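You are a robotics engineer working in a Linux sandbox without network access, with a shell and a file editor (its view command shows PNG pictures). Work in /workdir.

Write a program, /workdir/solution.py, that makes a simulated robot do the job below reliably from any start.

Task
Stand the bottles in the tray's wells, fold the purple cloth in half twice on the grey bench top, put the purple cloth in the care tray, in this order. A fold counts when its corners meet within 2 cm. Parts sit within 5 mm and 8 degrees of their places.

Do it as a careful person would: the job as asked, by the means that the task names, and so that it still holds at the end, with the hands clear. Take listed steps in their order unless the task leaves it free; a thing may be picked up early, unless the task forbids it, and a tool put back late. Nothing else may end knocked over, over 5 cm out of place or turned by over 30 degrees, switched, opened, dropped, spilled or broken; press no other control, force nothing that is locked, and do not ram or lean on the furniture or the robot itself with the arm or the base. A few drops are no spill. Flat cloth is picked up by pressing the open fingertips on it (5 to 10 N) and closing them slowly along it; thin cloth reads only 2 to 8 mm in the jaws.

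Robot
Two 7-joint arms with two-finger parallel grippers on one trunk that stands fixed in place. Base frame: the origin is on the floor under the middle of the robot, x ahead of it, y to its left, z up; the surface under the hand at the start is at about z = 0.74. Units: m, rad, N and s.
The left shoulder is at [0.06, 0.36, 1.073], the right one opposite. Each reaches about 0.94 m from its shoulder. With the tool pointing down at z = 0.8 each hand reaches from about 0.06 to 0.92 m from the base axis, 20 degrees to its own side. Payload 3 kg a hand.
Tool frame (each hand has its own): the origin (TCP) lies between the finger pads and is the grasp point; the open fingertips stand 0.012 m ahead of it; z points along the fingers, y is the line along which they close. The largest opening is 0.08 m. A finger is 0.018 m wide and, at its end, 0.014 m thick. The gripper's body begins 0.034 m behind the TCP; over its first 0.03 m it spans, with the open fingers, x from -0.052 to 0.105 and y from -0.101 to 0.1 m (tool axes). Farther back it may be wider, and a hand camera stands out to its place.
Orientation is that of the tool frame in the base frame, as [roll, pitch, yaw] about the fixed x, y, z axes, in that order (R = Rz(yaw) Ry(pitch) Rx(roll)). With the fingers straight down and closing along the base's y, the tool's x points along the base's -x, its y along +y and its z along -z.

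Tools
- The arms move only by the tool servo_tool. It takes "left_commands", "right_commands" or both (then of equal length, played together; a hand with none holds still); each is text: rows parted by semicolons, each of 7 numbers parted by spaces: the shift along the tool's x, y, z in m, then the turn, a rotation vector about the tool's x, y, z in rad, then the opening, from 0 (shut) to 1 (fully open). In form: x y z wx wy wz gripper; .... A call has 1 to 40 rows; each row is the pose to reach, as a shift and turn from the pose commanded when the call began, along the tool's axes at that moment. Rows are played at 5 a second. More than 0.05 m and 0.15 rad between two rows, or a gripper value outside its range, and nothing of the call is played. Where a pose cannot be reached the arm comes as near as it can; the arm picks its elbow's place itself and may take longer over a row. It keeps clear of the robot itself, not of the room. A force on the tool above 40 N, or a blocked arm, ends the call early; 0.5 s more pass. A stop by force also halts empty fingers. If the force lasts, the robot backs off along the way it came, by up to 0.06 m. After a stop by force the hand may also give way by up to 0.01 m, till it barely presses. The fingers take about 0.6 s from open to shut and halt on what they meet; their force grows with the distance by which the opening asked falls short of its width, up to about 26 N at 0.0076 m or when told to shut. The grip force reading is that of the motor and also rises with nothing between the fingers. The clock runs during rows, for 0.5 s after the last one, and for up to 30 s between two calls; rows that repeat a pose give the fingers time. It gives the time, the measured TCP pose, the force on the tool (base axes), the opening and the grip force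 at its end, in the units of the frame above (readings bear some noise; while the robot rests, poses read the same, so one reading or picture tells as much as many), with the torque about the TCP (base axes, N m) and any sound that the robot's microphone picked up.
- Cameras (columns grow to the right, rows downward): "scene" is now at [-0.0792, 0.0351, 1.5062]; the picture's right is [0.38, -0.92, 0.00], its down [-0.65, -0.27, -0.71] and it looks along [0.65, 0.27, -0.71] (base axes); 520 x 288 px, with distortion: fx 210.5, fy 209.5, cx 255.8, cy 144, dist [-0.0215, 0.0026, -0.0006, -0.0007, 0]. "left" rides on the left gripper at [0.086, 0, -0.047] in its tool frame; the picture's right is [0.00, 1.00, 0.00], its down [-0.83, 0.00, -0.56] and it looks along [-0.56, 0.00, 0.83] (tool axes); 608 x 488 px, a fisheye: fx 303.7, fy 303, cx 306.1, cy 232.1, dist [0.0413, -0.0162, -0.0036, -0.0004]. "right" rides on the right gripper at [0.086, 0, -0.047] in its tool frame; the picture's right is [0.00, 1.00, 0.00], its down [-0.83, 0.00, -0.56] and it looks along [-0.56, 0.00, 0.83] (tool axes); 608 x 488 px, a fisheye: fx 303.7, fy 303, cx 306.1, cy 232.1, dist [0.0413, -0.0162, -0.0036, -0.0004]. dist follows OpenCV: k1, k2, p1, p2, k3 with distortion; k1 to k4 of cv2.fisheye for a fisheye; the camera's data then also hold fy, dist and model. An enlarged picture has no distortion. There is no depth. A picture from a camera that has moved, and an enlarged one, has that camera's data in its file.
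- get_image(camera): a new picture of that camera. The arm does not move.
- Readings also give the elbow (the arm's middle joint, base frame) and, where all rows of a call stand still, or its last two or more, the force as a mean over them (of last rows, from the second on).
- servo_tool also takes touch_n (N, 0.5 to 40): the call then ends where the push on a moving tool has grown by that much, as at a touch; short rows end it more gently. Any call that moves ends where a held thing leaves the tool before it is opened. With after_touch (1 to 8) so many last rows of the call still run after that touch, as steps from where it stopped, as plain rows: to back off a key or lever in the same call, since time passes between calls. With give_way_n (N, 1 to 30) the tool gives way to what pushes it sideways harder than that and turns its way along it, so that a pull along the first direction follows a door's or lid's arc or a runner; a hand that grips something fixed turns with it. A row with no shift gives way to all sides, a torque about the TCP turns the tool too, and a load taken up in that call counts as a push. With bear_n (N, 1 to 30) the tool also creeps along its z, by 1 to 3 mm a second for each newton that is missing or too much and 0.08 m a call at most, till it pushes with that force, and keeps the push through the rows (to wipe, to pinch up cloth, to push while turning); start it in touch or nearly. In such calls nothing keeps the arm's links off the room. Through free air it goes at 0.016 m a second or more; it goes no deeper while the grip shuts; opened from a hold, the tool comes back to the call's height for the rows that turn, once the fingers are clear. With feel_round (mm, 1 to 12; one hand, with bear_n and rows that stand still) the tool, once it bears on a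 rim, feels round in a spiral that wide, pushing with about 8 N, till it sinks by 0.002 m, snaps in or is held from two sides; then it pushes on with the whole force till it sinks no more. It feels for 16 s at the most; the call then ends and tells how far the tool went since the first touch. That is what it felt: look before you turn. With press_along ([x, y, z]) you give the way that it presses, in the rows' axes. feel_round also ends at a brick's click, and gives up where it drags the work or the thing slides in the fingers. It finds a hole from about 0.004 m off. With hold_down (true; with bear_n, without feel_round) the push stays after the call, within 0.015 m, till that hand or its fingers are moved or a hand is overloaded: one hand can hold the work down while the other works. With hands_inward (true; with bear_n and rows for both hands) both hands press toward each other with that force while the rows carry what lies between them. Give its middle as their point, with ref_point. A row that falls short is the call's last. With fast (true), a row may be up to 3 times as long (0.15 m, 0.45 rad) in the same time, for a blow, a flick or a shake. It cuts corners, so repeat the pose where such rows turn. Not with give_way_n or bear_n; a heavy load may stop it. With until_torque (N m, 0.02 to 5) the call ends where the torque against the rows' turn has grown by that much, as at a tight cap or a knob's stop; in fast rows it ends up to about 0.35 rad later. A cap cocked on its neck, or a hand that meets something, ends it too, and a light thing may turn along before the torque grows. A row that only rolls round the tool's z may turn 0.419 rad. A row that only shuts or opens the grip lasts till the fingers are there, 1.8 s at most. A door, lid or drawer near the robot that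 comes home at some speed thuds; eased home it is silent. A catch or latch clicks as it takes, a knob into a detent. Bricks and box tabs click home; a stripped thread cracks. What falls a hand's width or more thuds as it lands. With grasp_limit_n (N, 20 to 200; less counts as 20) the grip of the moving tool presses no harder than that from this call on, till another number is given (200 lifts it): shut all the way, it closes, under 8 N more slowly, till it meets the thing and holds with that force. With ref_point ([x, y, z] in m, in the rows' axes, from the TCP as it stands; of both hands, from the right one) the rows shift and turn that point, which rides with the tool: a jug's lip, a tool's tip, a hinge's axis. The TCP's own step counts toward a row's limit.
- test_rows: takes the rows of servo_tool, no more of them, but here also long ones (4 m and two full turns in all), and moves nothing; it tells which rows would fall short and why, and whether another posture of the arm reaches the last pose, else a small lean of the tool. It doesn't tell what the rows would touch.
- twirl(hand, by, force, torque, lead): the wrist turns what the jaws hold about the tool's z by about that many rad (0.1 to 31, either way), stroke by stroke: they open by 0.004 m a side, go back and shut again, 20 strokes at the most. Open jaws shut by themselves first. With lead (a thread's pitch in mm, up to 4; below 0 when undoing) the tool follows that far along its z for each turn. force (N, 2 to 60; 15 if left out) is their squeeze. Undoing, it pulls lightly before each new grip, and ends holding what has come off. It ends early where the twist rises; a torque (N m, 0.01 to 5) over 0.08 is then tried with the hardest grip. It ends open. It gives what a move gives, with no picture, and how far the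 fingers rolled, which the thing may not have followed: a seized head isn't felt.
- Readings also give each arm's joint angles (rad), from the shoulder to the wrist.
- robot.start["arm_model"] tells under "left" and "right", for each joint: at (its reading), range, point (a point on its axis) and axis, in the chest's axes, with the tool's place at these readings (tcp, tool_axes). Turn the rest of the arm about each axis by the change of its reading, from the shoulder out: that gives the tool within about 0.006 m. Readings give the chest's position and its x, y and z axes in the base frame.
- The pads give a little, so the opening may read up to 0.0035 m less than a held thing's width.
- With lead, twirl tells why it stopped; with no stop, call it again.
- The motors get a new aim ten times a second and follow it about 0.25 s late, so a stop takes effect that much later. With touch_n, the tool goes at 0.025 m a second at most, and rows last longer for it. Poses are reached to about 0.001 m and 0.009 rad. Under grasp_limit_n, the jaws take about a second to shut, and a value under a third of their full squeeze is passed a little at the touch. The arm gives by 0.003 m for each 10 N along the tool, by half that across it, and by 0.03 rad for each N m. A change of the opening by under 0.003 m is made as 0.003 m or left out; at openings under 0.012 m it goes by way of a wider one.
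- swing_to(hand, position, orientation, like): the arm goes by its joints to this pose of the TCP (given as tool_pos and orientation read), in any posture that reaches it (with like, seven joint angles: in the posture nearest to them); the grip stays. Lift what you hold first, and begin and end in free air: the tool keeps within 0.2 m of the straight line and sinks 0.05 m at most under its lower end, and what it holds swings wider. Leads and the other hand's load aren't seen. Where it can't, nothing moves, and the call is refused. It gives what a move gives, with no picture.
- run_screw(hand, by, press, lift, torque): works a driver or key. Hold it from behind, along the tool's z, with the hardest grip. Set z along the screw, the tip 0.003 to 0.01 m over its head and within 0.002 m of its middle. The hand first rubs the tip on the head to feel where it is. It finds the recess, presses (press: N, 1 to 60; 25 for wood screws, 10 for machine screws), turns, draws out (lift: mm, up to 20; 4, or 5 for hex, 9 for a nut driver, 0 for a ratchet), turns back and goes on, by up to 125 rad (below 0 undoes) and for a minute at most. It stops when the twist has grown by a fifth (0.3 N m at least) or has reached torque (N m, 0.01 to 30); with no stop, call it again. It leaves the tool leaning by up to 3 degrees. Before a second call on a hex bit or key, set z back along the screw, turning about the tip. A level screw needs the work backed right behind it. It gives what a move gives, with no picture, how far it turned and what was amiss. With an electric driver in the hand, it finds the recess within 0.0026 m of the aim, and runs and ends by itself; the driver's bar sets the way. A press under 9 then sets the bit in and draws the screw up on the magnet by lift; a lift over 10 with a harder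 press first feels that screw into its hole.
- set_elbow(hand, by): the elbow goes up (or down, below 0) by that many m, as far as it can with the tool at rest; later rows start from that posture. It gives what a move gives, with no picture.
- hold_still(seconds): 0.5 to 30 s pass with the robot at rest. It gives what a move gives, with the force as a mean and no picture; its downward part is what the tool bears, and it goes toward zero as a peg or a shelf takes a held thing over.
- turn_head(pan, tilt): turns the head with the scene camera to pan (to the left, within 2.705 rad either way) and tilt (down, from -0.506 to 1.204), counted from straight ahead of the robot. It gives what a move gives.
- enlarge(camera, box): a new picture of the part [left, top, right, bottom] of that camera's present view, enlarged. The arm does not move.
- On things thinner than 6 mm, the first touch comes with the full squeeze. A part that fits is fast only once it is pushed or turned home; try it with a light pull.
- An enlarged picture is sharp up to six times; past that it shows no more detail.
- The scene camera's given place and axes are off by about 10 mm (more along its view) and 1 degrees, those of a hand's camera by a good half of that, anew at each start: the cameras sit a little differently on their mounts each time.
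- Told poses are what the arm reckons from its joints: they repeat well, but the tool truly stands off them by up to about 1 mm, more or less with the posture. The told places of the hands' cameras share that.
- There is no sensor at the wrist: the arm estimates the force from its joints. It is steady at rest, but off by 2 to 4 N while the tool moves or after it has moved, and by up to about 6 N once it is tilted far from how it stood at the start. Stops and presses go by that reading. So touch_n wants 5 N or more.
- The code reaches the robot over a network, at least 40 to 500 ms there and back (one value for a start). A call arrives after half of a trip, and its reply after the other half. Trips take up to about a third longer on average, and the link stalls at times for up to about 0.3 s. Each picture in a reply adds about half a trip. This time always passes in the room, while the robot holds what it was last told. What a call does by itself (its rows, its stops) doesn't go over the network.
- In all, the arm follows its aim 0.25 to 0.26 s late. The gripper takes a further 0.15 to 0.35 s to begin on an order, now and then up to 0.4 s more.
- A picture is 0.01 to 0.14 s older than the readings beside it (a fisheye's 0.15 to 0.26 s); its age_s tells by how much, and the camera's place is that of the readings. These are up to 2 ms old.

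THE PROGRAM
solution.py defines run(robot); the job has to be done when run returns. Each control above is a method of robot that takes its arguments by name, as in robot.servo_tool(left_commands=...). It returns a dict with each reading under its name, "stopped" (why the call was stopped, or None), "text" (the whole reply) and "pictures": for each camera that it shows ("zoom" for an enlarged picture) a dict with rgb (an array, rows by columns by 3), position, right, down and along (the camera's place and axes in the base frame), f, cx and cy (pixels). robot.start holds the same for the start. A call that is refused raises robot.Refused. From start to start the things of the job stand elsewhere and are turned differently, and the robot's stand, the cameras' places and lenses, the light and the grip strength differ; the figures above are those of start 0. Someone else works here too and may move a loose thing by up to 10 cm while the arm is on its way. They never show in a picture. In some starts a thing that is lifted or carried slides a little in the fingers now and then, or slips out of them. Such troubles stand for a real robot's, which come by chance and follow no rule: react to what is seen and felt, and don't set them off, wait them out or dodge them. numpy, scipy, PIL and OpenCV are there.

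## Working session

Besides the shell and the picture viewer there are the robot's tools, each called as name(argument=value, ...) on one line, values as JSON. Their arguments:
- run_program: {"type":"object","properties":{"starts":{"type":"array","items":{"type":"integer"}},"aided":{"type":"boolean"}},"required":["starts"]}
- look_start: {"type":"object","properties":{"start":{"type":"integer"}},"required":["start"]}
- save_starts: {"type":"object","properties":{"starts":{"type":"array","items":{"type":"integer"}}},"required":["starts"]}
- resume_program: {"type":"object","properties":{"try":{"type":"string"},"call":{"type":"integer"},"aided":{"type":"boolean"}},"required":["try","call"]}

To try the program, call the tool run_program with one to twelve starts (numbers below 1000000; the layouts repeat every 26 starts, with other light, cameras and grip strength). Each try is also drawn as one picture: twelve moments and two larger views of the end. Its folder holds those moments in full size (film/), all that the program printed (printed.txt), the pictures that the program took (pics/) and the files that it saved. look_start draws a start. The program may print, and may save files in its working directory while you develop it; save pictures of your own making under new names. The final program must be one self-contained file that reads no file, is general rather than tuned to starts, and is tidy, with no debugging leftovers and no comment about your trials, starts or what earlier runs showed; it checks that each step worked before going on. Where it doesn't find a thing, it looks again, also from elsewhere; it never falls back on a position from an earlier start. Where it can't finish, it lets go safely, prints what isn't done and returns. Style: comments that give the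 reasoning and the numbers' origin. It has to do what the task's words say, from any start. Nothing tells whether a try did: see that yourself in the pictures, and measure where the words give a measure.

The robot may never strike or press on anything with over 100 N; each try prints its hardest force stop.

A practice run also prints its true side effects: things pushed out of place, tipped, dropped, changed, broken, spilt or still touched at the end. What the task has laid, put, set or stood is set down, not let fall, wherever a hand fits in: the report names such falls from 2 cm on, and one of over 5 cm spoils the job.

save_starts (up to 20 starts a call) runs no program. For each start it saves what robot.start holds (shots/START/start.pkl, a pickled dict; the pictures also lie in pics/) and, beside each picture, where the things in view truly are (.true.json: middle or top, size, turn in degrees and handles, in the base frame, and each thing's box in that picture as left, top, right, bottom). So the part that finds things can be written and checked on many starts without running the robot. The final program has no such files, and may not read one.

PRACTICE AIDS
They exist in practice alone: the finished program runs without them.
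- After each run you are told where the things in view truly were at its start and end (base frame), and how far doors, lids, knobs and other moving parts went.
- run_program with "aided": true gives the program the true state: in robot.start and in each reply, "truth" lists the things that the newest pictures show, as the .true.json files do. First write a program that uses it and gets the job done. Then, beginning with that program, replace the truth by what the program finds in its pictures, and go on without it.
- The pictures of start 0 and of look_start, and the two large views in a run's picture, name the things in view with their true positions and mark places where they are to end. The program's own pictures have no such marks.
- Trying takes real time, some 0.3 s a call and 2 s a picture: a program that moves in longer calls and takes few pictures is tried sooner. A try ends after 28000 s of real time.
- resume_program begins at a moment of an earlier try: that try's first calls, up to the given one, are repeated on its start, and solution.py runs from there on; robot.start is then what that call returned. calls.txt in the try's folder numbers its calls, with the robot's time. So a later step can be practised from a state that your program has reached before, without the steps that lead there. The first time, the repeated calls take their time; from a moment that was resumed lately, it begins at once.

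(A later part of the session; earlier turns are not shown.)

run_program(starts=[136,137,138,139,140,141,142,143,144,145,146,147])

```text
start 136: the program ran to its end; ended at 582 s after 265 calls; force stops 0; side effects: none; picture: runs/068_start136/film.png
truly, at the start (base frame, m): care tray middle [0.784, 0.434, 0.755], turned 153.0 degrees; polish bottle middle [0.553, 0.056, 0.795], turned 112.0 degrees; cleaner bottle middle [0.704, -0.104, 0.789], turned 104.0 degrees; oil bottle middle [0.666, 0.043, 0.783], turned -44.0 degrees; purple cloth middle [0.728, 0.154, 0.756], its own corners [[0.64, 0.201, 0.741], [0.653, 0.111, 0.741], [0.801, 0.112, 0.741], [0.731, 0.245, 0.744]], 27% lying open; tray top [0.797, 0.459, 0.745], turned 153.0 degrees; red plug middle [0.581, -0.175, 0.746], turned -90.0 degrees; red plug middle [0.581, -0.215, 0.746], turned -90.0 degrees; yellow plug middle [0.581, -0.26, 0.746], turned -90.0 degrees; red lead middle [0.681, -0.195, 0.743]; yellow plug middle [0.581, -0.3, 0.746], turned -90.0 degrees; yellow lead middle [0.68, -0.28, 0.743]
truly, at the end (base frame, m): care tray middle [0.784, 0.434, 0.755], turned 153.0 degrees; polish bottle middle [0.795, 0.305, 0.8], turned 105.0 degrees; cleaner bottle middle [0.731, 0.34, 0.794], turned 104.0 degrees; oil bottle middle [0.67, 0.37, 0.788], turned -49.0 degrees; purple cloth middle [0.811, 0.468, 0.748], its own corners [[0.769, 0.557, 0.747], [0.766, 0.557, 0.746], [0.762, 0.553, 0.747], [0.764, 0.555, 0.746]], 26% lying open; grey bench top top [0.799, -0.417, 0.74], turned -90.0 degrees; tray top [0.797, 0.459, 0.745], turned 153.0 degrees; tape tray middle [0.32, 0.674, 0.757], turned 0.0 degrees; orange lead middle [0.56, -0.51, 0.743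]; blue plug middle [0.581, -0.67, 0.746], turned -90.0 degrees; orange plug middle [0.54, -0.411, 0.746], turned 180.0 degrees; blue plug middle [0.581, -0.71, 0.746], turned -90.0 degrees; tape case middle [0.15, 0.681, 0.774], turned 6.0 degrees; orange plug middle [0.58, -0.411, 0.746], turned -180.0 degrees; green plug middle [0.581, -0.755, 0.746], turned -90.0 degrees
Done.

start 137: the program ran to its end; ended at 655 s after 295 calls; force stops 0; side effects: none; picture: runs/068_start137/film.png
truly, at the start (base frame, m): care tray middle [0.669, 0.377, 0.755], turned 121.0 degrees; polish bottle middle [0.595, -0.158, 0.795], turned -15.0 degrees; cleaner bottle middle [0.803, -0.143, 0.789], turned 26.0 degrees; oil bottle middle [0.812, 0.0, 0.783], turned -47.0 degrees; purple cloth middle [0.624, 0.105, 0.756], its own corners [[0.548, 0.161, 0.741], [0.537, 0.069, 0.743], [0.671, 0.06, 0.741], [0.64, 0.199, 0.75]], 28% lying open; grey bench top top [0.749, -0.467, 0.74], turned -90.0 degrees; tray top [0.693, 0.392, 0.745], turned 121.0 degrees; red plug middle [0.531, -0.225, 0.746], turned -90.0 degrees; red plug middle [0.531, -0.265, 0.746], turned -90.0 degrees; red lead middle [0.631, -0.245, 0.743]; yellow plug middle [0.531, -0.31, 0.746], turned -90.0 degrees; yellow plug middle [0.531, -0.35, 0.746], turned -90.0 degrees; yellow lead middle [0.63, -0.33, 0.743]; orange plug middle [0.53, -0.46, 0.746], turned -180.0 degrees; orange plug middle [0.49, -0.46, 0.746], turned -180.0 degrees
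truly, at the end (base frame, m): care tray middle [0.669, 0.377, 0.755], turned 121.0 degrees; polish bottle middle [0.609, 0.262, 0.8], turned -15.0 degrees; cleaner bottle middle [0.571, 0.325, 0.794], turned 10.0 degrees; oil bottle middle [0.536, 0.383, 0.788], turned -53.0 degrees; purple cloth middle [0.698, 0.392, 0.749], its own corners [[0.797, 0.378, 0.746], [0.791, 0.372, 0.752], [0.793, 0.367, 0.753], [0.79, 0.376, 0.748]], 26% lying open; grey bench top top [0.749, -0.467, 0.74], turned -90.0 degrees; tray top [0.693, 0.392, 0.745], turned 121.0 degrees; orange lead middle [0.51, -0.56, 0.743]; tape tray middle [0.27, 0.624, 0.757], turned 0.0 degrees; orange plug middle [0.49, -0.46, 0.746], turned -180.0 degrees; orange plug middle [0.53, -0.46, 0.746], turned -180.0 degrees; blue plug middle [0.531, -0.72, 0.746], turned -90.0 degrees; blue plug middle [0.531, -0.76, 0.746], turned -90.0 degrees; modular synthesizer middle [0.67, -0.535, 0.772], turned -90.0 degrees; green plug middle [0.531, -0.805, 0.746], turned -90.0 degrees; yellow plug middle [0.531, -0.35, 0.746], turned -90.0 degrees
Done.

start 138: the program ran to its end; ended at 535 s after 266 calls; force stops 0; side effects: none; picture: runs/068_start138/film.png
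truly, at the start (base frame, m): care tray middle [0.601, 0.406, 0.755], turned -7.0 degrees; polish bottle middle [0.44, -0.143, 0.795], turned 33.0 degrees; cleaner bottle middle [0.544, -0.14, 0.789], turned -28.0 degrees; oil bottle middle [0.342, 0.063, 0.783], turned -58.0 degrees; purple cloth middle [0.601, 0.074, 0.758], its own corners [[0.528, 0.1, 0.741], [0.544, 0.006, 0.745], [0.625, 0.083, 0.778], [0.545, 0.162, 0.741]], 24% lying open; tray top [0.598, 0.378, 0.745], turned -7.0 degrees; red plug middle [0.431, -0.225, 0.746], turned -90.0 degrees; red plug middle [0.431, -0.265, 0.746], turned -90.0 degrees; red lead middle [0.531, -0.245, 0.743]; yellow plug middle [0.431, -0.31, 0.746], turned -90.0 degrees
truly, at the end (base frame, m): care tray middle [0.601, 0.406, 0.755], turned -7.0 degrees; polish bottle middle [0.546, 0.522, 0.8], turned 24.0 degrees; cleaner bottle middle [0.619, 0.513, 0.794], turned -24.0 degrees; oil bottle middle [0.686, 0.505, 0.788], turned -56.0 degrees; purple cloth middle [0.601, 0.384, 0.751], its own corners [[0.652, 0.303, 0.746], [0.651, 0.304, 0.75], [0.648, 0.304, 0.749], [0.648, 0.304, 0.747]], 25% lying open; tray top [0.598, 0.378, 0.745], turned -7.0 degrees; orange lead middle [0.41, -0.56, 0.743]; orange plug middle [0.39, -0.461, 0.746], turned 180.0 degrees; orange plug middle [0.43, -0.461, 0.746], turned -180.0 degrees; modular synthesizer middle [0.57, -0.535, 0.772], turned -90.0 degrees; blue plug middle [0.431, -0.72, 0.746], turned -90.0 degrees; blue plug middle [0.431, -0.76, 0.746], turned -90.0 degrees; blue lead middle [0.53, -0.74, 0.743]; tape tray middle [0.17, 0.624, 0.757], turned 0.0 degrees; green plug middle [0.431, -0.805, 0.746], turned -90.0 degrees; yellow plug middle [0.431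, -0.35, 0.746], turned -90.0 degrees
Done.

start 139: the program ran to its end; ended at 561 s after 279 calls; force stops 0; side effects: none; picture: runs/068_start139/film.png
truly, at the start (base frame, m): care tray middle [0.534, 0.387, 0.755], turned -178.0 degrees; polish bottle middle [0.636, -0.074, 0.795], turned 171.0 degrees; cleaner bottle middle [0.877, -0.048, 0.789], turned -47.0 degrees; oil bottle middle [0.571, -0.078, 0.783], turned -123.0 degrees; purple cloth middle [0.658, 0.113, 0.757], its own corners [[0.565, 0.126, 0.753], [0.604, 0.03, 0.742], [0.716, 0.108, 0.741], [0.608, 0.161, 0.746]], 24% lying open; grey bench top top [0.749, -0.467, 0.74], turned -90.0 degrees; tray top [0.533, 0.415, 0.745], turned -178.0 degrees; red plug middle [0.531, -0.225, 0.746], turned -90.0 degrees; red plug middle [0.531, -0.265, 0.746], turned -90.0 degrees; red lead middle [0.631, -0.245, 0.743]; yellow plug middle [0.531, -0.31, 0.746], turned -90.0 degrees; yellow plug middle [0.531, -0.35, 0.746], turned -90.0 degrees; yellow lead middle [0.63, -0.33, 0.743]; tape tray middle [0.27, 0.624, 0.757], turned 0.0 degrees
truly, at the end (base frame, m): care tray middle [0.534, 0.387, 0.755], turned -178.0 degrees; polish bottle middle [0.608, 0.282, 0.8], turned 177.0 degrees; cleaner bottle middle [0.535, 0.279, 0.794], turned 51.0 degrees; oil bottle middle [0.468, 0.275, 0.788], turned -128.0 degrees; purple cloth middle [0.532, 0.41, 0.748], its own corners [[0.457, 0.475, 0.753], [0.462, 0.476, 0.75], [0.457, 0.474, 0.747], [0.456, 0.475, 0.746]], 26% lying open; grey bench top top [0.749, -0.467, 0.74], turned -90.0 degrees; tray top [0.533, 0.415, 0.745], turned -178.0 degrees; tape tray middle [0.27, 0.624, 0.757], turned 0.0 degrees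; orange lead middle [0.51, -0.56, 0.743]; orange plug middle [0.49, -0.461, 0.746], turned 180.0 degrees; orange plug middle [0.53, -0.461, 0.746], turned -180.0 degrees; blue plug middle [0.531, -0.72, 0.746], turned -90.0 degrees; blue plug middle [0.531, -0.76, 0.746], turned -90.0 degrees; modular synthesizer middle [0.67, -0.535, 0.772], turned -90.0 degrees; green plug middle [0.531, -0.805, 0.746], turned -90.0 degrees; yellow plug middle [0.531, -0.35, 0.746], turned -90.0 degrees
Done.

start 140: the program ran to its end; ended at 660 s after 308 calls; force stops 0; side effects: none; picture: runs/068_start140/film.png
truly, at the start (base frame, m): care tray middle [0.621, 0.476, 0.755], turned 179.0 degrees; polish bottle middle [0.69, -0.098, 0.795], turned -178.0 degrees; cleaner bottle middle [0.478, -0.072, 0.789], turned -130.0 degrees; oil bottle middle [0.843, 0.003, 0.783], turned -165.0 degrees; purple cloth middle [0.621, 0.142, 0.758], its own corners [[0.54, 0.174, 0.742], [0.549, 0.081, 0.744], [0.678, 0.146, 0.762], [0.614, 0.243, 0.741]], 23% lying open; grey bench top top [0.749, -0.467, 0.74], turned -90.0 degrees; tray top [0.622, 0.504, 0.745], turned 179.0 degrees; red plug middle [0.531, -0.225, 0.746], turned -90.0 degrees; red plug middle [0.531, -0.265, 0.746], turned -90.0 degrees; red lead middle [0.631, -0.245, 0.743]; yellow plug middle [0.531, -0.31, 0.746], turned -90.0 degrees; yellow plug middle [0.531, -0.35, 0.746], turned -90.0 degrees; yellow lead middle [0.63, -0.33, 0.743]; tape tray middle [0.27, 0.624, 0.757], turned 0.0 degrees
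truly, at the end (base frame, m): care tray middle [0.621, 0.476, 0.755], turned 179.0 degrees; polish bottle middle [0.688, 0.365, 0.8], turned -176.0 degrees; cleaner bottle middle [0.615, 0.367, 0.794], turned -130.0 degrees; oil bottle middle [0.546, 0.369, 0.788], turned -139.0 degrees; purple cloth middle [0.62, 0.504, 0.749], its own corners [[0.557, 0.577, 0.75], [0.561, 0.575, 0.75], [0.553, 0.576, 0.753], [0.548, 0.575, 0.746]], 26% lying open; tray top [0.622, 0.504, 0.745], turned 179.0 degrees; orange lead middle [0.51, -0.56, 0.743]; tape tray middle [0.27, 0.624, 0.757], turned 0.0 degrees; orange plug middle [0.49, -0.46, 0.746], turned -180.0 degrees; orange plug middle [0.53, -0.46, 0.746], turned -180.0 degrees; blue plug middle [0.531, -0.72, 0.746], turned -90.0 degrees; blue plug middle [0.531, -0.76, 0.746], turned -90.0 degrees; modular synthesizer middle [0.67, -0.535, 0.772], turned -90.0 degrees; green plug middle [0.531, -0.805, 0.746], turned -90.0 degrees; yellow plug middle [0.531, -0.35, 0.746], turned -90.0 degrees; tape case middle [0.1, 0.631, 0.774], turned 6.0 degrees
Done.

start 141: the program ran to its end; ended at 930 s after 409 calls; force stops 0; side effects: none; picture: runs/068_start141/film.png
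truly, at the start (base frame, m): care tray middle [0.597, 0.374, 0.755], turned 126.0 degrees; polish bottle middle [0.794, -0.14, 0.795], turned -57.0 degrees; cleaner bottle middle [0.403, -0.096, 0.789], turned -129.0 degrees; oil bottle middle [0.697, -0.316, 0.783], turned -111.0 degrees; purple cloth middle [0.626, 0.109, 0.757], its own corners [[0.556, 0.133, 0.741], [0.53, 0.069, 0.743], [0.661, 0.13, 0.762], [0.576, 0.18, 0.741]], 24% lying open; grey bench top top [0.699, -0.467, 0.74], turned -90.0 degrees; tray top [0.619, 0.391, 0.745], turned 126.0 degrees; red lead middle [0.581, -0.245, 0.743]; red plug middle [0.481, -0.225, 0.746], turned -90.0 degrees; yellow lead middle [0.58, -0.33, 0.743]; red plug middle [0.481, -0.265, 0.746], turned -90.0 degrees; yellow plug middle [0.481, -0.31, 0.746], turned -90.0 degrees; yellow plug middle [0.481, -0.35, 0.746], turned -90.0 degrees; orange plug middle [0.48, -0.46, 0.746], turned -180.0 degrees
truly, at the end (base frame, m): care tray middle [0.597, 0.374, 0.755], turned 126.0 degrees; polish bottle middle [0.548, 0.254, 0.8], turned -59.0 degrees; cleaner bottle middle [0.505, 0.312, 0.794], turned -139.0 degrees; oil bottle middle [0.464, 0.368, 0.788], turned -128.0 degrees; purple cloth middle [0.618, 0.391, 0.749], its own corners [[0.715, 0.369, 0.75], [0.712, 0.369, 0.751], [0.714, 0.375, 0.753], [0.714, 0.37, 0.746]], 26% lying open; tray top [0.619, 0.391, 0.745], turned 126.0 degrees; orange lead middle [0.46, -0.56, 0.743]; orange plug middle [0.44, -0.46, 0.746], turned -180.0 degrees; orange plug middle [0.48, -0.46, 0.746], turned -180.0 degrees; blue plug middle [0.481, -0.72, 0.746], turned -90.0 degrees; tape tray middle [0.22, 0.624, 0.757], turned 0.0 degrees; modular synthesizer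 middle [0.62, -0.535, 0.772], turned -90.0 degrees; blue plug middle [0.481, -0.76, 0.746], turned -90.0 degrees; green plug middle [0.481, -0.805, 0.746], turned -90.0 degrees; yellow plug middle [0.481, -0.35, 0.746], turned -90.0 degrees; blue lead middle [0.58, -0.74, 0.743]
Done.

start 142: the program ran to its end; ended at 722 s after 330 calls; force stops 0; side effects: none; picture: runs/068_start142/film.png
truly, at the start (base frame, m): care tray middle [0.603, 0.379, 0.755], turned -49.0 degrees; polish bottle middle [0.755, -0.209, 0.795], turned -77.0 degrees; cleaner bottle middle [0.639, -0.128, 0.789], turned -73.0 degrees; oil bottle middle [0.793, -0.038, 0.783], turned 134.0 degrees; purple cloth middle [0.654, 0.091, 0.754], its own corners [[0.543, 0.091, 0.741], [0.585, 0.016, 0.741], [0.694, 0.081, 0.743], [0.7, 0.169, 0.741]], 27% lying open; tray top [0.582, 0.361, 0.745], turned -49.0 degrees; red lead middle [0.631, -0.245, 0.743]; red plug middle [0.531, -0.225, 0.746], turned -90.0 degrees; red plug middle [0.531, -0.265, 0.746], turned -90.0 degrees; yellow lead middle [0.63, -0.33, 0.743]; yellow plug middle [0.531, -0.31, 0.746], turned -90.0 degrees; yellow plug middle [0.531, -0.35, 0.746], turned -90.0 degrees; orange plug middle [0.53, -0.461, 0.746], turned -180.0 degrees
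truly, at the end (base frame, m): care tray middle [0.603, 0.379, 0.755], turned -49.0 degrees; polish bottle middle [0.642, 0.502, 0.8], turned -75.0 degrees; cleaner bottle middle [0.689, 0.449, 0.794], turned -82.0 degrees; oil bottle middle [0.734, 0.397, 0.788], turned 106.0 degrees; purple cloth middle [0.583, 0.358, 0.749], its own corners [[0.576, 0.258, 0.748], [0.582, 0.254, 0.748], [0.59, 0.265, 0.75], [0.576, 0.266, 0.749]], 26% lying open; grey bench top top [0.749, -0.467, 0.74], turned -90.0 degrees; tray top [0.582, 0.361, 0.745], turned -49.0 degrees; orange lead middle [0.51, -0.56, 0.743]; tape tray middle [0.27, 0.624, 0.757], turned 0.0 degrees; orange plug middle [0.49, -0.461, 0.746], turned 180.0 degrees; orange plug middle [0.53, -0.461, 0.746], turned -180.0 degrees; blue plug middle [0.531, -0.72, 0.746], turned -90.0 degrees; blue plug middle [0.531, -0.76, 0.746], turned -90.0 degrees; modular synthesizer middle [0.67, -0.535, 0.772], turned -90.0 degrees; green plug middle [0.531, -0.805, 0.746], turned -90.0 degrees; yellow plug middle [0.531, -0.35, 0.746], turned -90.0 degrees
Setback: stopped in row 2 (left hand): the held thing left the tool; the commanded pose is now the measured one
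Done.

start 143: the program ran to its end; ended at 616 s after 278 calls; force stops 0; side effects: none; picture: runs/068_start143/film.png
truly, at the start (base frame, m): care tray middle [0.63, 0.359, 0.755], turned 85.0 degrees; polish bottle middle [0.634, -0.175, 0.795], turned 128.0 degrees; cleaner bottle middle [0.401, -0.099, 0.789], turned 90.0 degrees; oil bottle middle [0.581, -0.111, 0.783], turned -102.0 degrees; purple cloth middle [0.606, 0.112, 0.758], its own corners [[0.507, 0.119, 0.756], [0.539, 0.042, 0.745], [0.638, 0.133, 0.77], [0.572, 0.203, 0.741]], 22% lying open; tray top [0.658, 0.357, 0.745], turned 85.0 degrees; red lead middle [0.581, -0.245, 0.743]; red plug middle [0.481, -0.225, 0.746], turned -90.0 degrees; yellow lead middle [0.58, -0.33, 0.743]; red plug middle [0.481, -0.265, 0.746], turned -90.0 degrees; yellow plug middle [0.481, -0.31, 0.746], turned -90.0 degrees; yellow plug middle [0.481, -0.35, 0.746], turned -90.0 degrees; orange plug middle [0.48, -0.461, 0.746], turned -180.0 degrees
truly, at the end (base frame, m): care tray middle [0.629, 0.361, 0.755], turned 84.0 degrees; polish bottle middle [0.513, 0.305, 0.8], turned 163.0 degrees; cleaner bottle middle [0.521, 0.375, 0.794], turned 83.0 degrees; oil bottle middle [0.527, 0.444, 0.788], turned -62.0 degrees; purple cloth middle [0.66, 0.358, 0.748], its own corners [[0.719, 0.277, 0.748], [0.715, 0.279, 0.748], [0.718, 0.28, 0.75], [0.724, 0.277, 0.746]], 26% lying open; tray top [0.657, 0.359, 0.745], turned 84.0 degrees; orange lead middle [0.46, -0.56, 0.743]; orange plug middle [0.44, -0.461, 0.746], turned 180.0 degrees; orange plug middle [0.48, -0.461, 0.746], turned -180.0 degrees; blue plug middle [0.481, -0.72, 0.746], turned -90.0 degrees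; tape tray middle [0.22, 0.624, 0.757], turned 0.0 degrees; modular synthesizer middle [0.62, -0.535, 0.772], turned -90.0 degrees; blue plug middle [0.481, -0.76, 0.746], turned -90.0 degrees; green plug middle [0.481, -0.805, 0.746], turned -90.0 degrees; yellow plug middle [0.481, -0.35, 0.746], turned -90.0 degrees; blue lead middle [0.58, -0.74, 0.743]
Setback: stopped in row 7 (left hand): the held thing left the tool; the commanded pose is now the measured one
Setback: stopped in row 8 (left hand): the held thing left the tool; the commanded pose is now the measured one
Done.

start 144: the program ran to its end; ended at 616 s after 266 calls; force stops 0; side effects: none; picture: runs/068_start144/film.png
truly, at the start (base frame, m): care tray middle [0.556, 0.352, 0.755], turned -103.0 degrees; polish bottle middle [0.499, -0.058, 0.795], turned 70.0 degrees; cleaner bottle middle [0.814, -0.129, 0.789], turned -174.0 degrees; oil bottle middle [0.682, -0.057, 0.783], turned 102.0 degrees; purple cloth middle [0.575, 0.121, 0.756], its own corners [[0.475, 0.118, 0.741], [0.553, 0.063, 0.741], [0.674, 0.123, 0.741], [0.526, 0.202, 0.75]], 26% lying open; grey bench top top [0.649, -0.467, 0.74], turned -90.0 degrees; tray top [0.529, 0.358, 0.745], turned -103.0 degrees; red lead middle [0.531, -0.245, 0.743]; red plug middle [0.431, -0.225, 0.746], turned -90.0 degrees; red plug middle [0.431, -0.265, 0.746], turned -90.0 degrees; yellow plug middle [0.431, -0.31, 0.746], turned -90.0 degrees; yellow lead middle [0.53, -0.33, 0.743]; yellow plug middle [0.431, -0.35, 0.746], turned -90.0 degrees
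truly, at the end (base frame, m): care tray middle [0.556, 0.352, 0.755], turned -103.0 degrees; polish bottle middle [0.679, 0.393, 0.8], turned 71.0 degrees; cleaner bottle middle [0.662, 0.323, 0.794], turned -142.0 degrees; oil bottle middle [0.647, 0.257, 0.788], turned 138.0 degrees; purple cloth middle [0.529, 0.356, 0.748], its own corners [[0.447, 0.302, 0.747], [0.448, 0.296, 0.747], [0.446, 0.305, 0.752], [0.445, 0.31, 0.751]], 26% lying open; grey bench top top [0.649, -0.467, 0.74], turned -90.0 degrees; tray top [0.529, 0.358, 0.745], turned -103.0 degrees; orange lead middle [0.41, -0.56, 0.743]; orange plug middle [0.39, -0.46, 0.746], turned -180.0 degrees; orange plug middle [0.43, -0.46, 0.746], turned -180.0 degrees; modular synthesizer middle [0.57, -0.535, 0.772], turned -90.0 degrees; blue plug middle [0.431, -0.72, 0.746], turned -90.0 degrees; blue plug middle [0.431, -0.76, 0.746], turned -90.0 degrees; blue lead middle [0.53, -0.74, 0.743]; tape tray middle [0.17, 0.624, 0.757], turned 0.0 degrees; green plug middle [0.431, -0.805, 0.746], turned -90.0 degrees
Done.

start 145: the program ran to its end; ended at 943 s after 389 calls; force stops 0; side effects: none; picture: runs/068_start145/film.png
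truly, at the start (base frame, m): care tray middle [0.596, 0.356, 0.755], turned 113.0 degrees; polish bottle middle [0.49, -0.051, 0.795], turned -71.0 degrees; cleaner bottle middle [0.793, 0.027, 0.789], turned 133.0 degrees; oil bottle middle [0.691, -0.17, 0.783], turned 3.0 degrees; purple cloth middle [0.554, 0.091, 0.754], its own corners [[0.443, 0.091, 0.741], [0.485, 0.016, 0.741], [0.594, 0.081, 0.743], [0.6, 0.169, 0.741]], 27% lying open; grey bench top top [0.649, -0.467, 0.74], turned -90.0 degrees; tray top [0.622, 0.367, 0.745], turned 113.0 degrees; red lead middle [0.531, -0.245, 0.743]; yellow lead middle [0.53, -0.33, 0.743]; red plug middle [0.431, -0.225, 0.746], turned -90.0 degrees; red plug middle [0.431, -0.265, 0.746], turned -90.0 degrees; yellow plug middle [0.431, -0.31, 0.746], turned -90.0 degrees; yellow plug middle [0.431, -0.35, 0.746], turned -90.0 degrees
truly, at the end (base frame, m): care tray middle [0.596, 0.356, 0.755], turned 113.0 degrees; polish bottle middle [0.521, 0.25, 0.8], turned -75.0 degrees; cleaner bottle middle [0.493, 0.316, 0.794], turned 118.0 degrees; oil bottle middle [0.466, 0.378, 0.788], turned 0.0 degrees; purple cloth middle [0.62, 0.368, 0.75], its own corners [[0.711, 0.334, 0.762], [0.71, 0.332, 0.754], [0.708, 0.334, 0.75], [0.718, 0.342, 0.746]], 26% lying open; grey bench top top [0.649, -0.467, 0.74], turned -90.0 degrees; tray top [0.622, 0.367, 0.745], turned 113.0 degrees; orange lead middle [0.41, -0.56, 0.743]; orange plug middle [0.39, -0.461, 0.746], turned 180.0 degrees; orange plug middle [0.43, -0.461, 0.746], turned -180.0 degrees; modular synthesizer middle [0.57, -0.535, 0.772], turned -90.0 degrees; blue plug middle [0.431, -0.72, 0.746], turned -90.0 degrees; blue plug middle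 [0.431, -0.76, 0.746], turned -90.0 degrees; blue lead middle [0.53, -0.74, 0.743]; tape tray middle [0.17, 0.624, 0.757], turned 0.0 degrees; green plug middle [0.431, -0.805, 0.746], turned -90.0 degrees
Done.

start 146: the program ran to its end; ended at 587 s after 240 calls; force stops 0; side effects: none; picture: runs/068_start146/film.png
truly, at the start (base frame, m): care tray middle [0.599, 0.427, 0.755], turned -148.0 degrees; polish bottle middle [0.486, -0.13, 0.795], turned -35.0 degrees; cleaner bottle middle [0.647, -0.069, 0.789], turned -119.0 degrees; oil bottle middle [0.736, 0.112, 0.783], turned 100.0 degrees; purple cloth middle [0.545, 0.129, 0.756], its own corners [[0.457, 0.142, 0.741], [0.477, 0.064, 0.748], [0.567, 0.149, 0.764], [0.498, 0.229, 0.741]], 24% lying open; tray top [0.584, 0.451, 0.745], turned -148.0 degrees; red plug middle [0.431, -0.225, 0.746], turned -90.0 degrees; red lead middle [0.531, -0.245, 0.743]; red plug middle [0.431, -0.265, 0.746], turned -90.0 degrees; yellow plug middle [0.431, -0.31, 0.746], turned -90.0 degrees; yellow lead middle [0.53, -0.33, 0.743]; yellow plug middle [0.431, -0.35, 0.746], turned -90.0 degrees
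truly, at the end (base frame, m): care tray middle [0.599, 0.429, 0.755], turned -148.0 degrees; polish bottle middle [0.716, 0.374, 0.8], turned -31.0 degrees; cleaner bottle middle [0.654, 0.333, 0.794], turned -121.0 degrees; oil bottle middle [0.597, 0.298, 0.788], turned 102.0 degrees; purple cloth middle [0.583, 0.452, 0.75], its own corners [[0.491, 0.48, 0.747], [0.489, 0.477, 0.746], [0.49, 0.475, 0.749], [0.491, 0.477, 0.749]], 26% lying open; tray top [0.584, 0.453, 0.745], turned -148.0 degrees; orange lead middle [0.41, -0.56, 0.743]; orange plug middle [0.39, -0.461, 0.746], turned 180.0 degrees; orange plug middle [0.43, -0.461, 0.746], turned -180.0 degrees; modular synthesizer middle [0.57, -0.535, 0.772], turned -90.0 degrees; blue plug middle [0.431, -0.72, 0.746], turned -90.0 degrees; blue plug middle [0.431, -0.76, 0.746], turned -90.0 degrees; blue lead middle [0.53, -0.74, 0.743]; tape tray middle [0.17, 0.624, 0.757], turned 0.0 degrees; green plug middle [0.431, -0.805, 0.746], turned -90.0 degrees; yellow plug middle [0.431, -0.35, 0.746], turned -90.0 degrees
Done.

start 147: the program ran to its end; ended at 584 s after 281 calls; force stops 0; side effects: none; picture: runs/068_start147/film.png
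truly, at the start (base frame, m): care tray middle [0.727, 0.613, 0.755], turned -170.0 degrees; polish bottle middle [0.892, -0.002, 0.795], turned 171.0 degrees; cleaner bottle middle [0.777, -0.142, 0.789], turned 41.0 degrees; oil bottle middle [0.68, -0.038, 0.783], turned -117.0 degrees; purple cloth middle [0.688, 0.253, 0.757], its own corners [[0.594, 0.249, 0.754], [0.626, 0.174, 0.741], [0.744, 0.265, 0.741], [0.651, 0.346, 0.741]], 23% lying open; tray top [0.722, 0.64, 0.745], turned -170.0 degrees; red plug middle [0.581, -0.125, 0.746], turned -90.0 degrees; red plug middle [0.581, -0.165, 0.746], turned -90.0 degrees; red lead middle [0.681, -0.145, 0.743]; yellow plug middle [0.581, -0.21, 0.746], turned -90.0 degrees; yellow lead middle [0.68, -0.23, 0.743]; yellow plug middle [0.581, -0.25, 0.746], turned -90.0 degrees; tape tray middle [0.32, 0.724, 0.757], turned 0.0 degrees; orange plug middle [0.58, -0.361, 0.746], turned -180.0 degrees
truly, at the end (base frame, m): care tray middle [0.727, 0.613, 0.755], turned -170.0 degrees; polish bottle middle [0.815, 0.517, 0.8], turned 172.0 degrees; cleaner bottle middle [0.742, 0.504, 0.794], turned 37.0 degrees; oil bottle middle [0.675, 0.492, 0.788], turned -118.0 degrees; purple cloth middle [0.73, 0.653, 0.749], its own corners [[0.641, 0.698, 0.746], [0.642, 0.691, 0.752], [0.642, 0.694, 0.752], [0.642, 0.696, 0.747]], 26% lying open; tray top [0.722, 0.64, 0.745], turned -170.0 degrees; tape tray middle [0.32, 0.724, 0.757], turned 0.0 degrees; blue plug middle [0.581, -0.62, 0.746], turned -90.0 degrees; blue plug middle [0.581, -0.66, 0.746], turned -90.0 degrees; orange lead middle [0.56, -0.46, 0.743]; green plug middle [0.581, -0.705, 0.746], turned -90.0 degrees; green plug middle [0.581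, -0.745, 0.746], turned -90.0 degrees; teal block middle [0.535, -0.83, 0.77], turned -90.0 degrees; tape case middle [0.15, 0.731, 0.774], turned 6.0 degrees; orange plug middle [0.54, -0.361, 0.746], turned 180.0 degrees
Done.
```

```bash
cd /workdir && cat > tmp/m68.py <<'E'
import numpy as np, itertools
D={
136:([0.784,0.434,153],[[0.795,0.305,0.8],[0.731,0.34,0.794],[0.67,0.37,0.788]],[[0.769,0.557,0.747],[0.766,0.557,0.746],[0.762,0.553,0.747],[0.764,0.555,0.746]]),
137:([0.669,0.377,121],[[0.609,0.262,0.8],[0.571,0.325,0.794],[0.536,0.383,0.788]],[[0.797,0.378,0.746],[0.791,0.372,0.752],[0.793,0.367,0.753],[0.79,0.376,0.748]]),
138:([0.601,0.406,-7],[[0.546,0.522,0.8],[0.619,0.513,0.794],[0.686,0.505,0.788]],[[0.652,0.303,0.746],[0.651,0.304,0.75],[0.648,0.304,0.749],[0.648,0.304,0.747]]),
139:([0.534,0.387,-178],[[0.608,0.282,0.8],[0.535,0.279,0.794],[0.468,0.275,0.788]],[[0.457,0.475,0.753],[0.462,0.476,0.75],[0.457,0.474,0.747],[0.456,0.475,0.746]]),
140:([0.621,0.476,179],[[0.688,0.365,0.8],[0.615,0.367,0.794],[0.546,0.369,0.788]],[[0.557,0.577,0.75],[0.561,0.575,0.75],[0.553,0.576,0.753],[0.548,0.575,0.746]]),
141:([0.597,0.374,126],[[0.548,0.254,0.8],[0.505,0.312,0.794],[0.464,0.368,0.788]],[[0.715,0.369,0.75],[0.712,0.369,0.751],[0.714,0.375,0.753],[0.714,0.37,0.746]]),
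142:([0.603,0.379,-49],[[0.642,0.502,0.8],[0.689,0.449,0.794],[0.734,0.397,0.788]],[[0.576,0.258,0.748],[0.582,0.254,0.748],[0.59,0.265,0.75],[0.576,0.266,0.749]]),
143:([0.629,0.361,84],[[0.513,0.305,0.8],[0.521,0.375,0.794],[0.527,0.444,0.788]],[[0.719,0.277,0.748],[0.715,0.279,0.748],[0.718,0.28,0.75],[0.724,0.277,0.746]]),
144:([0.556,0.352,-103],[[0.679,0.393,0.8],[0.662,0.323,0.794],[0.647,0.257,0.788]],[[0.447,0.302,0.747],[0.448,0.296,0.747],[0.446,0.305,0.752],[0.445,0.31,0.751]]),
145:([0.596,0.356,113],[[0.521,0.25,0.8],[0.493,0.316,0.794],[0.466,0.378,0.788]],[[0.711,0.334,0.762],[0.71,0.332,0.754],[0.708,0.334,0.75],[0.718,0.342,0.746]]),
146:([0.599,0.429,-148],[[0.716,0.374,0.8],[0.654,0.333,0.794],[0.597,0.298,0.788]],[[0.491,0.48,0.747],[0.489,0.477,0.746],[0.49,0.475,0.749],[0.491,0.477,0.749]]),
147:([0.727,0.613,-170],[[0.815,0.517,0.8],[0.742,0.504,0.794],[0.675,0.492,0.788]],[[0.641,0.698,0.746],[0.642,0.691,0.752],[0.642,0.694,0.752],[0.642,0.696,0.747]]),
}
W=np.array([[-0.068,0.11],[0.004,0.11],[0.072,0.11]])
for s,(t,b,c) in D.items():
    a=np.radians(t[2]); R=np.array([[np.cos(a),-np.sin(a)],[np.sin(a),np.cos(a)]])
    b=np.array(b); c=np.array(c)
    off=np.linalg.norm(b[:,:2]-(t[:2]+W@R.T),axis=1)*1000
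    g3=max(np.linalg.norm(p-q) for p,q in itertools.combinations(c,2))*1000
    g2=max(np.linalg.norm((p-q)[:2]) for p,q in itertools.combinations(c,2))*1000
    print(s,'bottle off mm',off.round(1),'corner gap 3D %.1f level %.1f'%(g3,g2))
E
python3 tmp/m68.py; for s in 141 142 143 145 146; do echo "== $s"; grep -n -i "left the tool\|thud\|refus" runs/068_start$s/calls.txt | cut -c1-200 | head; done; cmp solution.py final_063.py && echo same
```

```text
136 bottle off mm [0.4 2.3 1.3] corner gap 3D 8.1 level 8.1
137 bottle off mm [0.7 2.1 1.9] corner gap 3D 13.6 level 11.7
138 bottle off mm [1.7 1.8 1.4] corner gap 3D 5.1 level 4.1
139 bottle off mm [3.4 2.4 2.2] corner gap 3D 7.3 level 6.1
140 bottle off mm [0.9 0.9 2. ] corner gap 3D 13.6 level 13.0
141 bottle off mm [0.3 0.9 1.7] corner gap 3D 8.6 level 6.3
142 bottle off mm [0.8 0.9 0.8] corner gap 3D 15.8 level 15.7
143 bottle off mm [0.5 1.8 0.2] corner gap 3D 9.4 level 9.2
144 bottle off mm [0.7 0.5 0.1] corner gap 3D 14.9 level 14.3
145 bottle off mm [0.5 0.7 1.4] corner gap 3D 19.2 level 12.8
146 bottle off mm [2.5 0.6 0.9] corner gap 3D 5.5 level 5.1
147 bottle off mm [2.  0.2 0.3] corner gap 3D 9.3 level 7.1
== 141
== 142
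== 143
== 145
== 146
same
```

View /workdir/runs/068_start145/film.png

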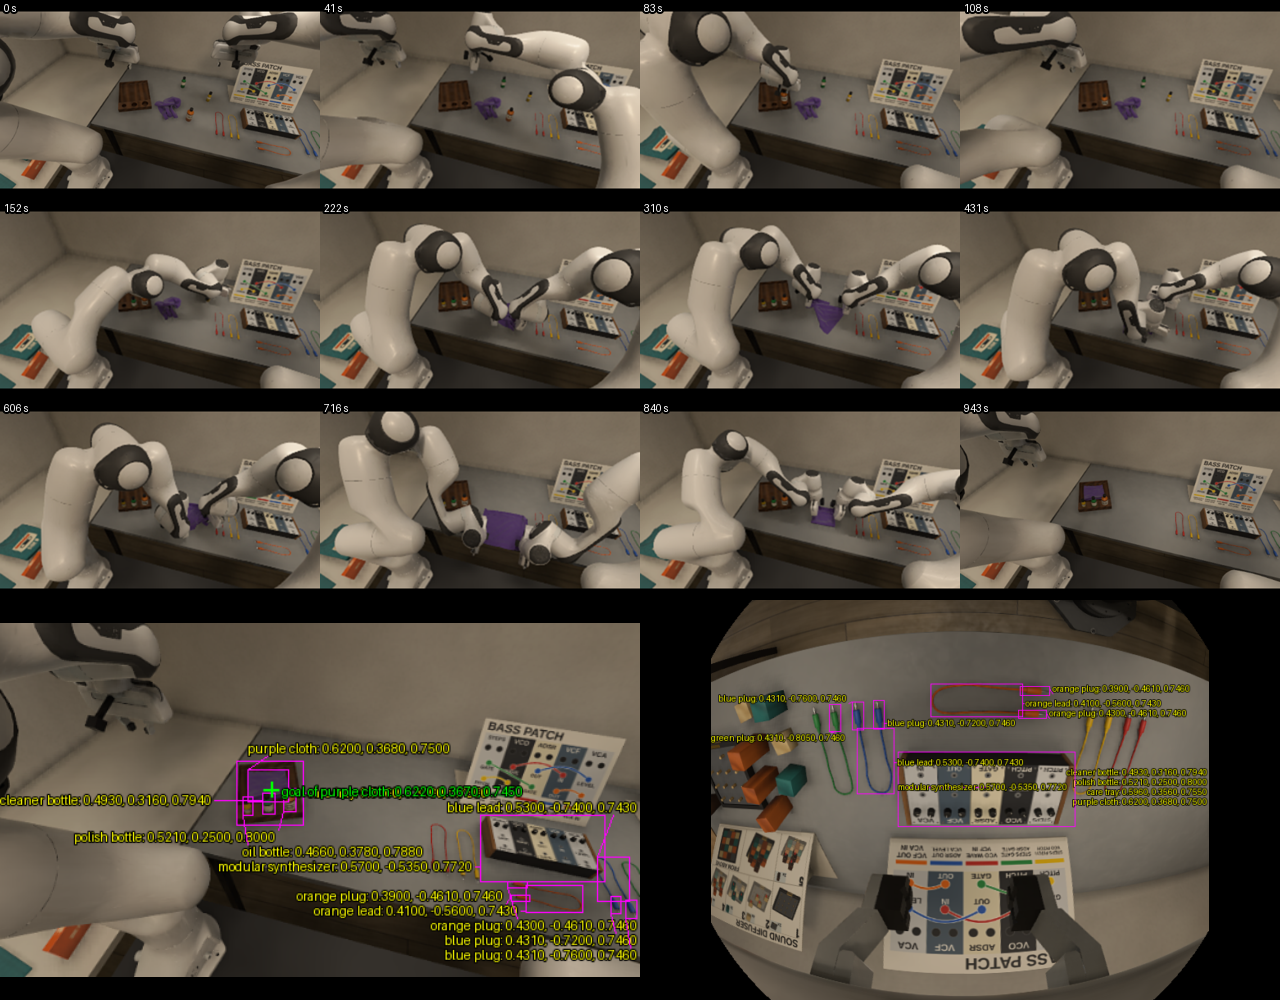

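```bash
cd /workdir && ls runs/068_start143 && cat runs/068_start142/printed.txt runs/068_start143/printed.txt; head -5 runs/068_start143/calls.txt | cut -c1-220; for s in 142 143; do echo "== $s"; grep -n "swing_to" runs/068_start$s/calls.txt | cut -c1-150 | head -30; done
```

```text
calls.txt
film
film.png
pics
printed.txt
solution.py
Setback: stopped in row 2 (left hand): the held thing left the tool; the commanded pose is now the measured one
Done.
Setback: stopped in row 7 (left hand): the held thing left the tool; the commanded pose is now the measured one
Setback: stopped in row 8 (left hand): the held thing left the tool; the commanded pose is now the measured one
Done.
1 2.7 s servo_tool
2 2.9 s get_image
3 3.2 s get_image
4 5.3 s servo_tool
5 5.6 s get_image
== 142
140:140 255.3 s swing_to
160:160 304.2 s swing_to
161:161 306.6 s swing_to
217:217 476.2 s swing_to
218:218 480.5 s swing_to
241:241 525.4 s swing_to
242:242 530.9 s swing_to
256:256 569.8 s swing_to
257:257 574.7 s swing_to
294:294 629.0 s swing_to
295:295 634.5 s swing_to
312:312 678.0 s swing_to
328:328 718.9 s swing_to
== 143
49:49 95.2 s swing_to
50:50 96.4 s swing_to
66:66 129.8 s swing_to
67:67 130.8 s swing_to
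183:183 383.2 s swing_to
184:184 387.7 s swing_to
207:207 434.6 s swing_to
208:208 440.1 s swing_to
222:222 479.6 s swing_to
223:223 484.4 s swing_to
242:242 520.0 s swing_to
243:243 525.8 s swing_to
260:260 570.2 s swing_to
276:276 612.2 s swing_to
```

View /workdir/runs/068_start143/film.png

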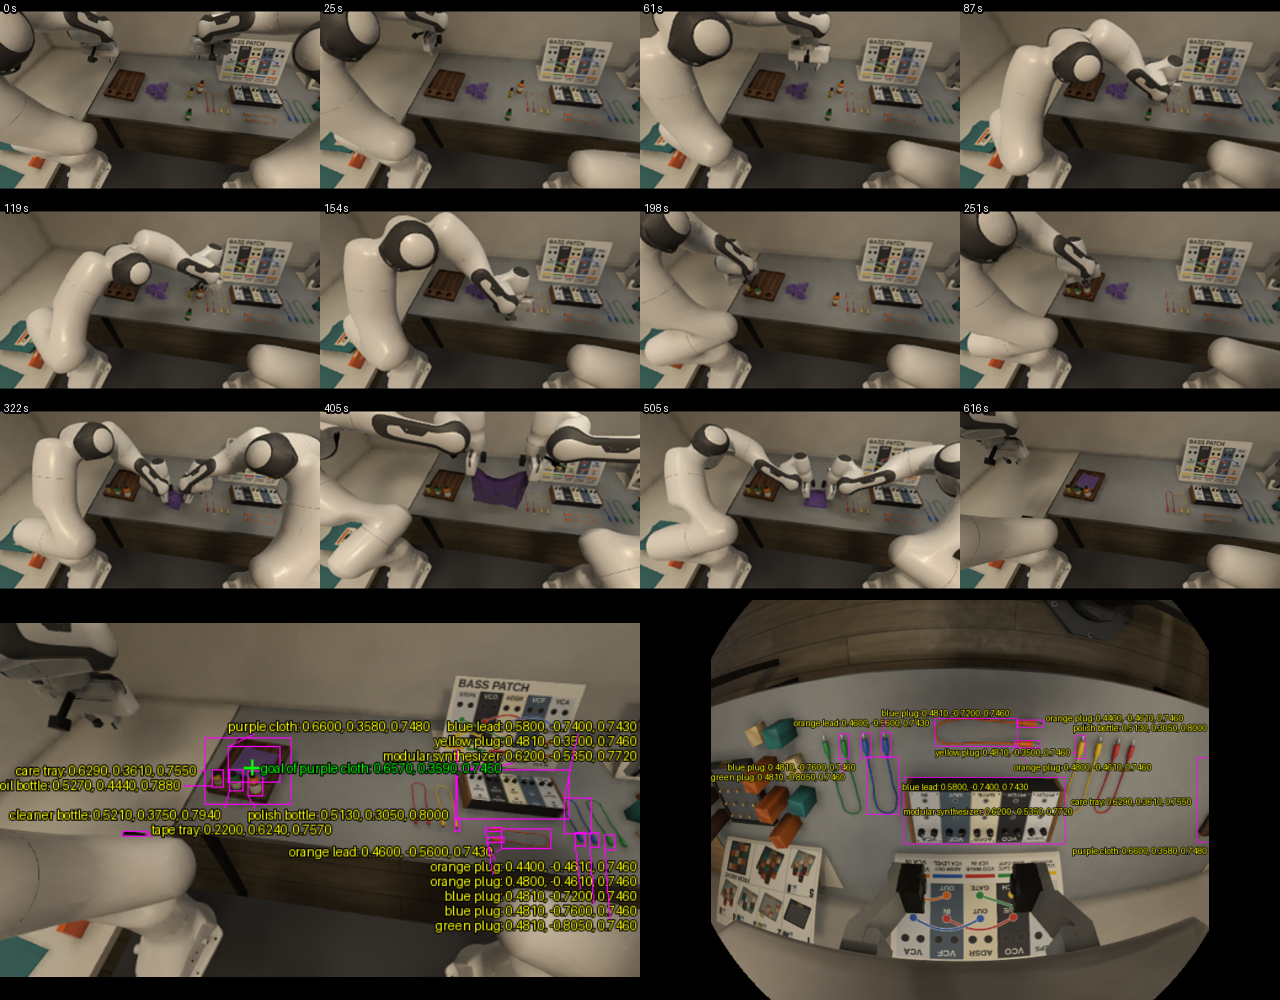

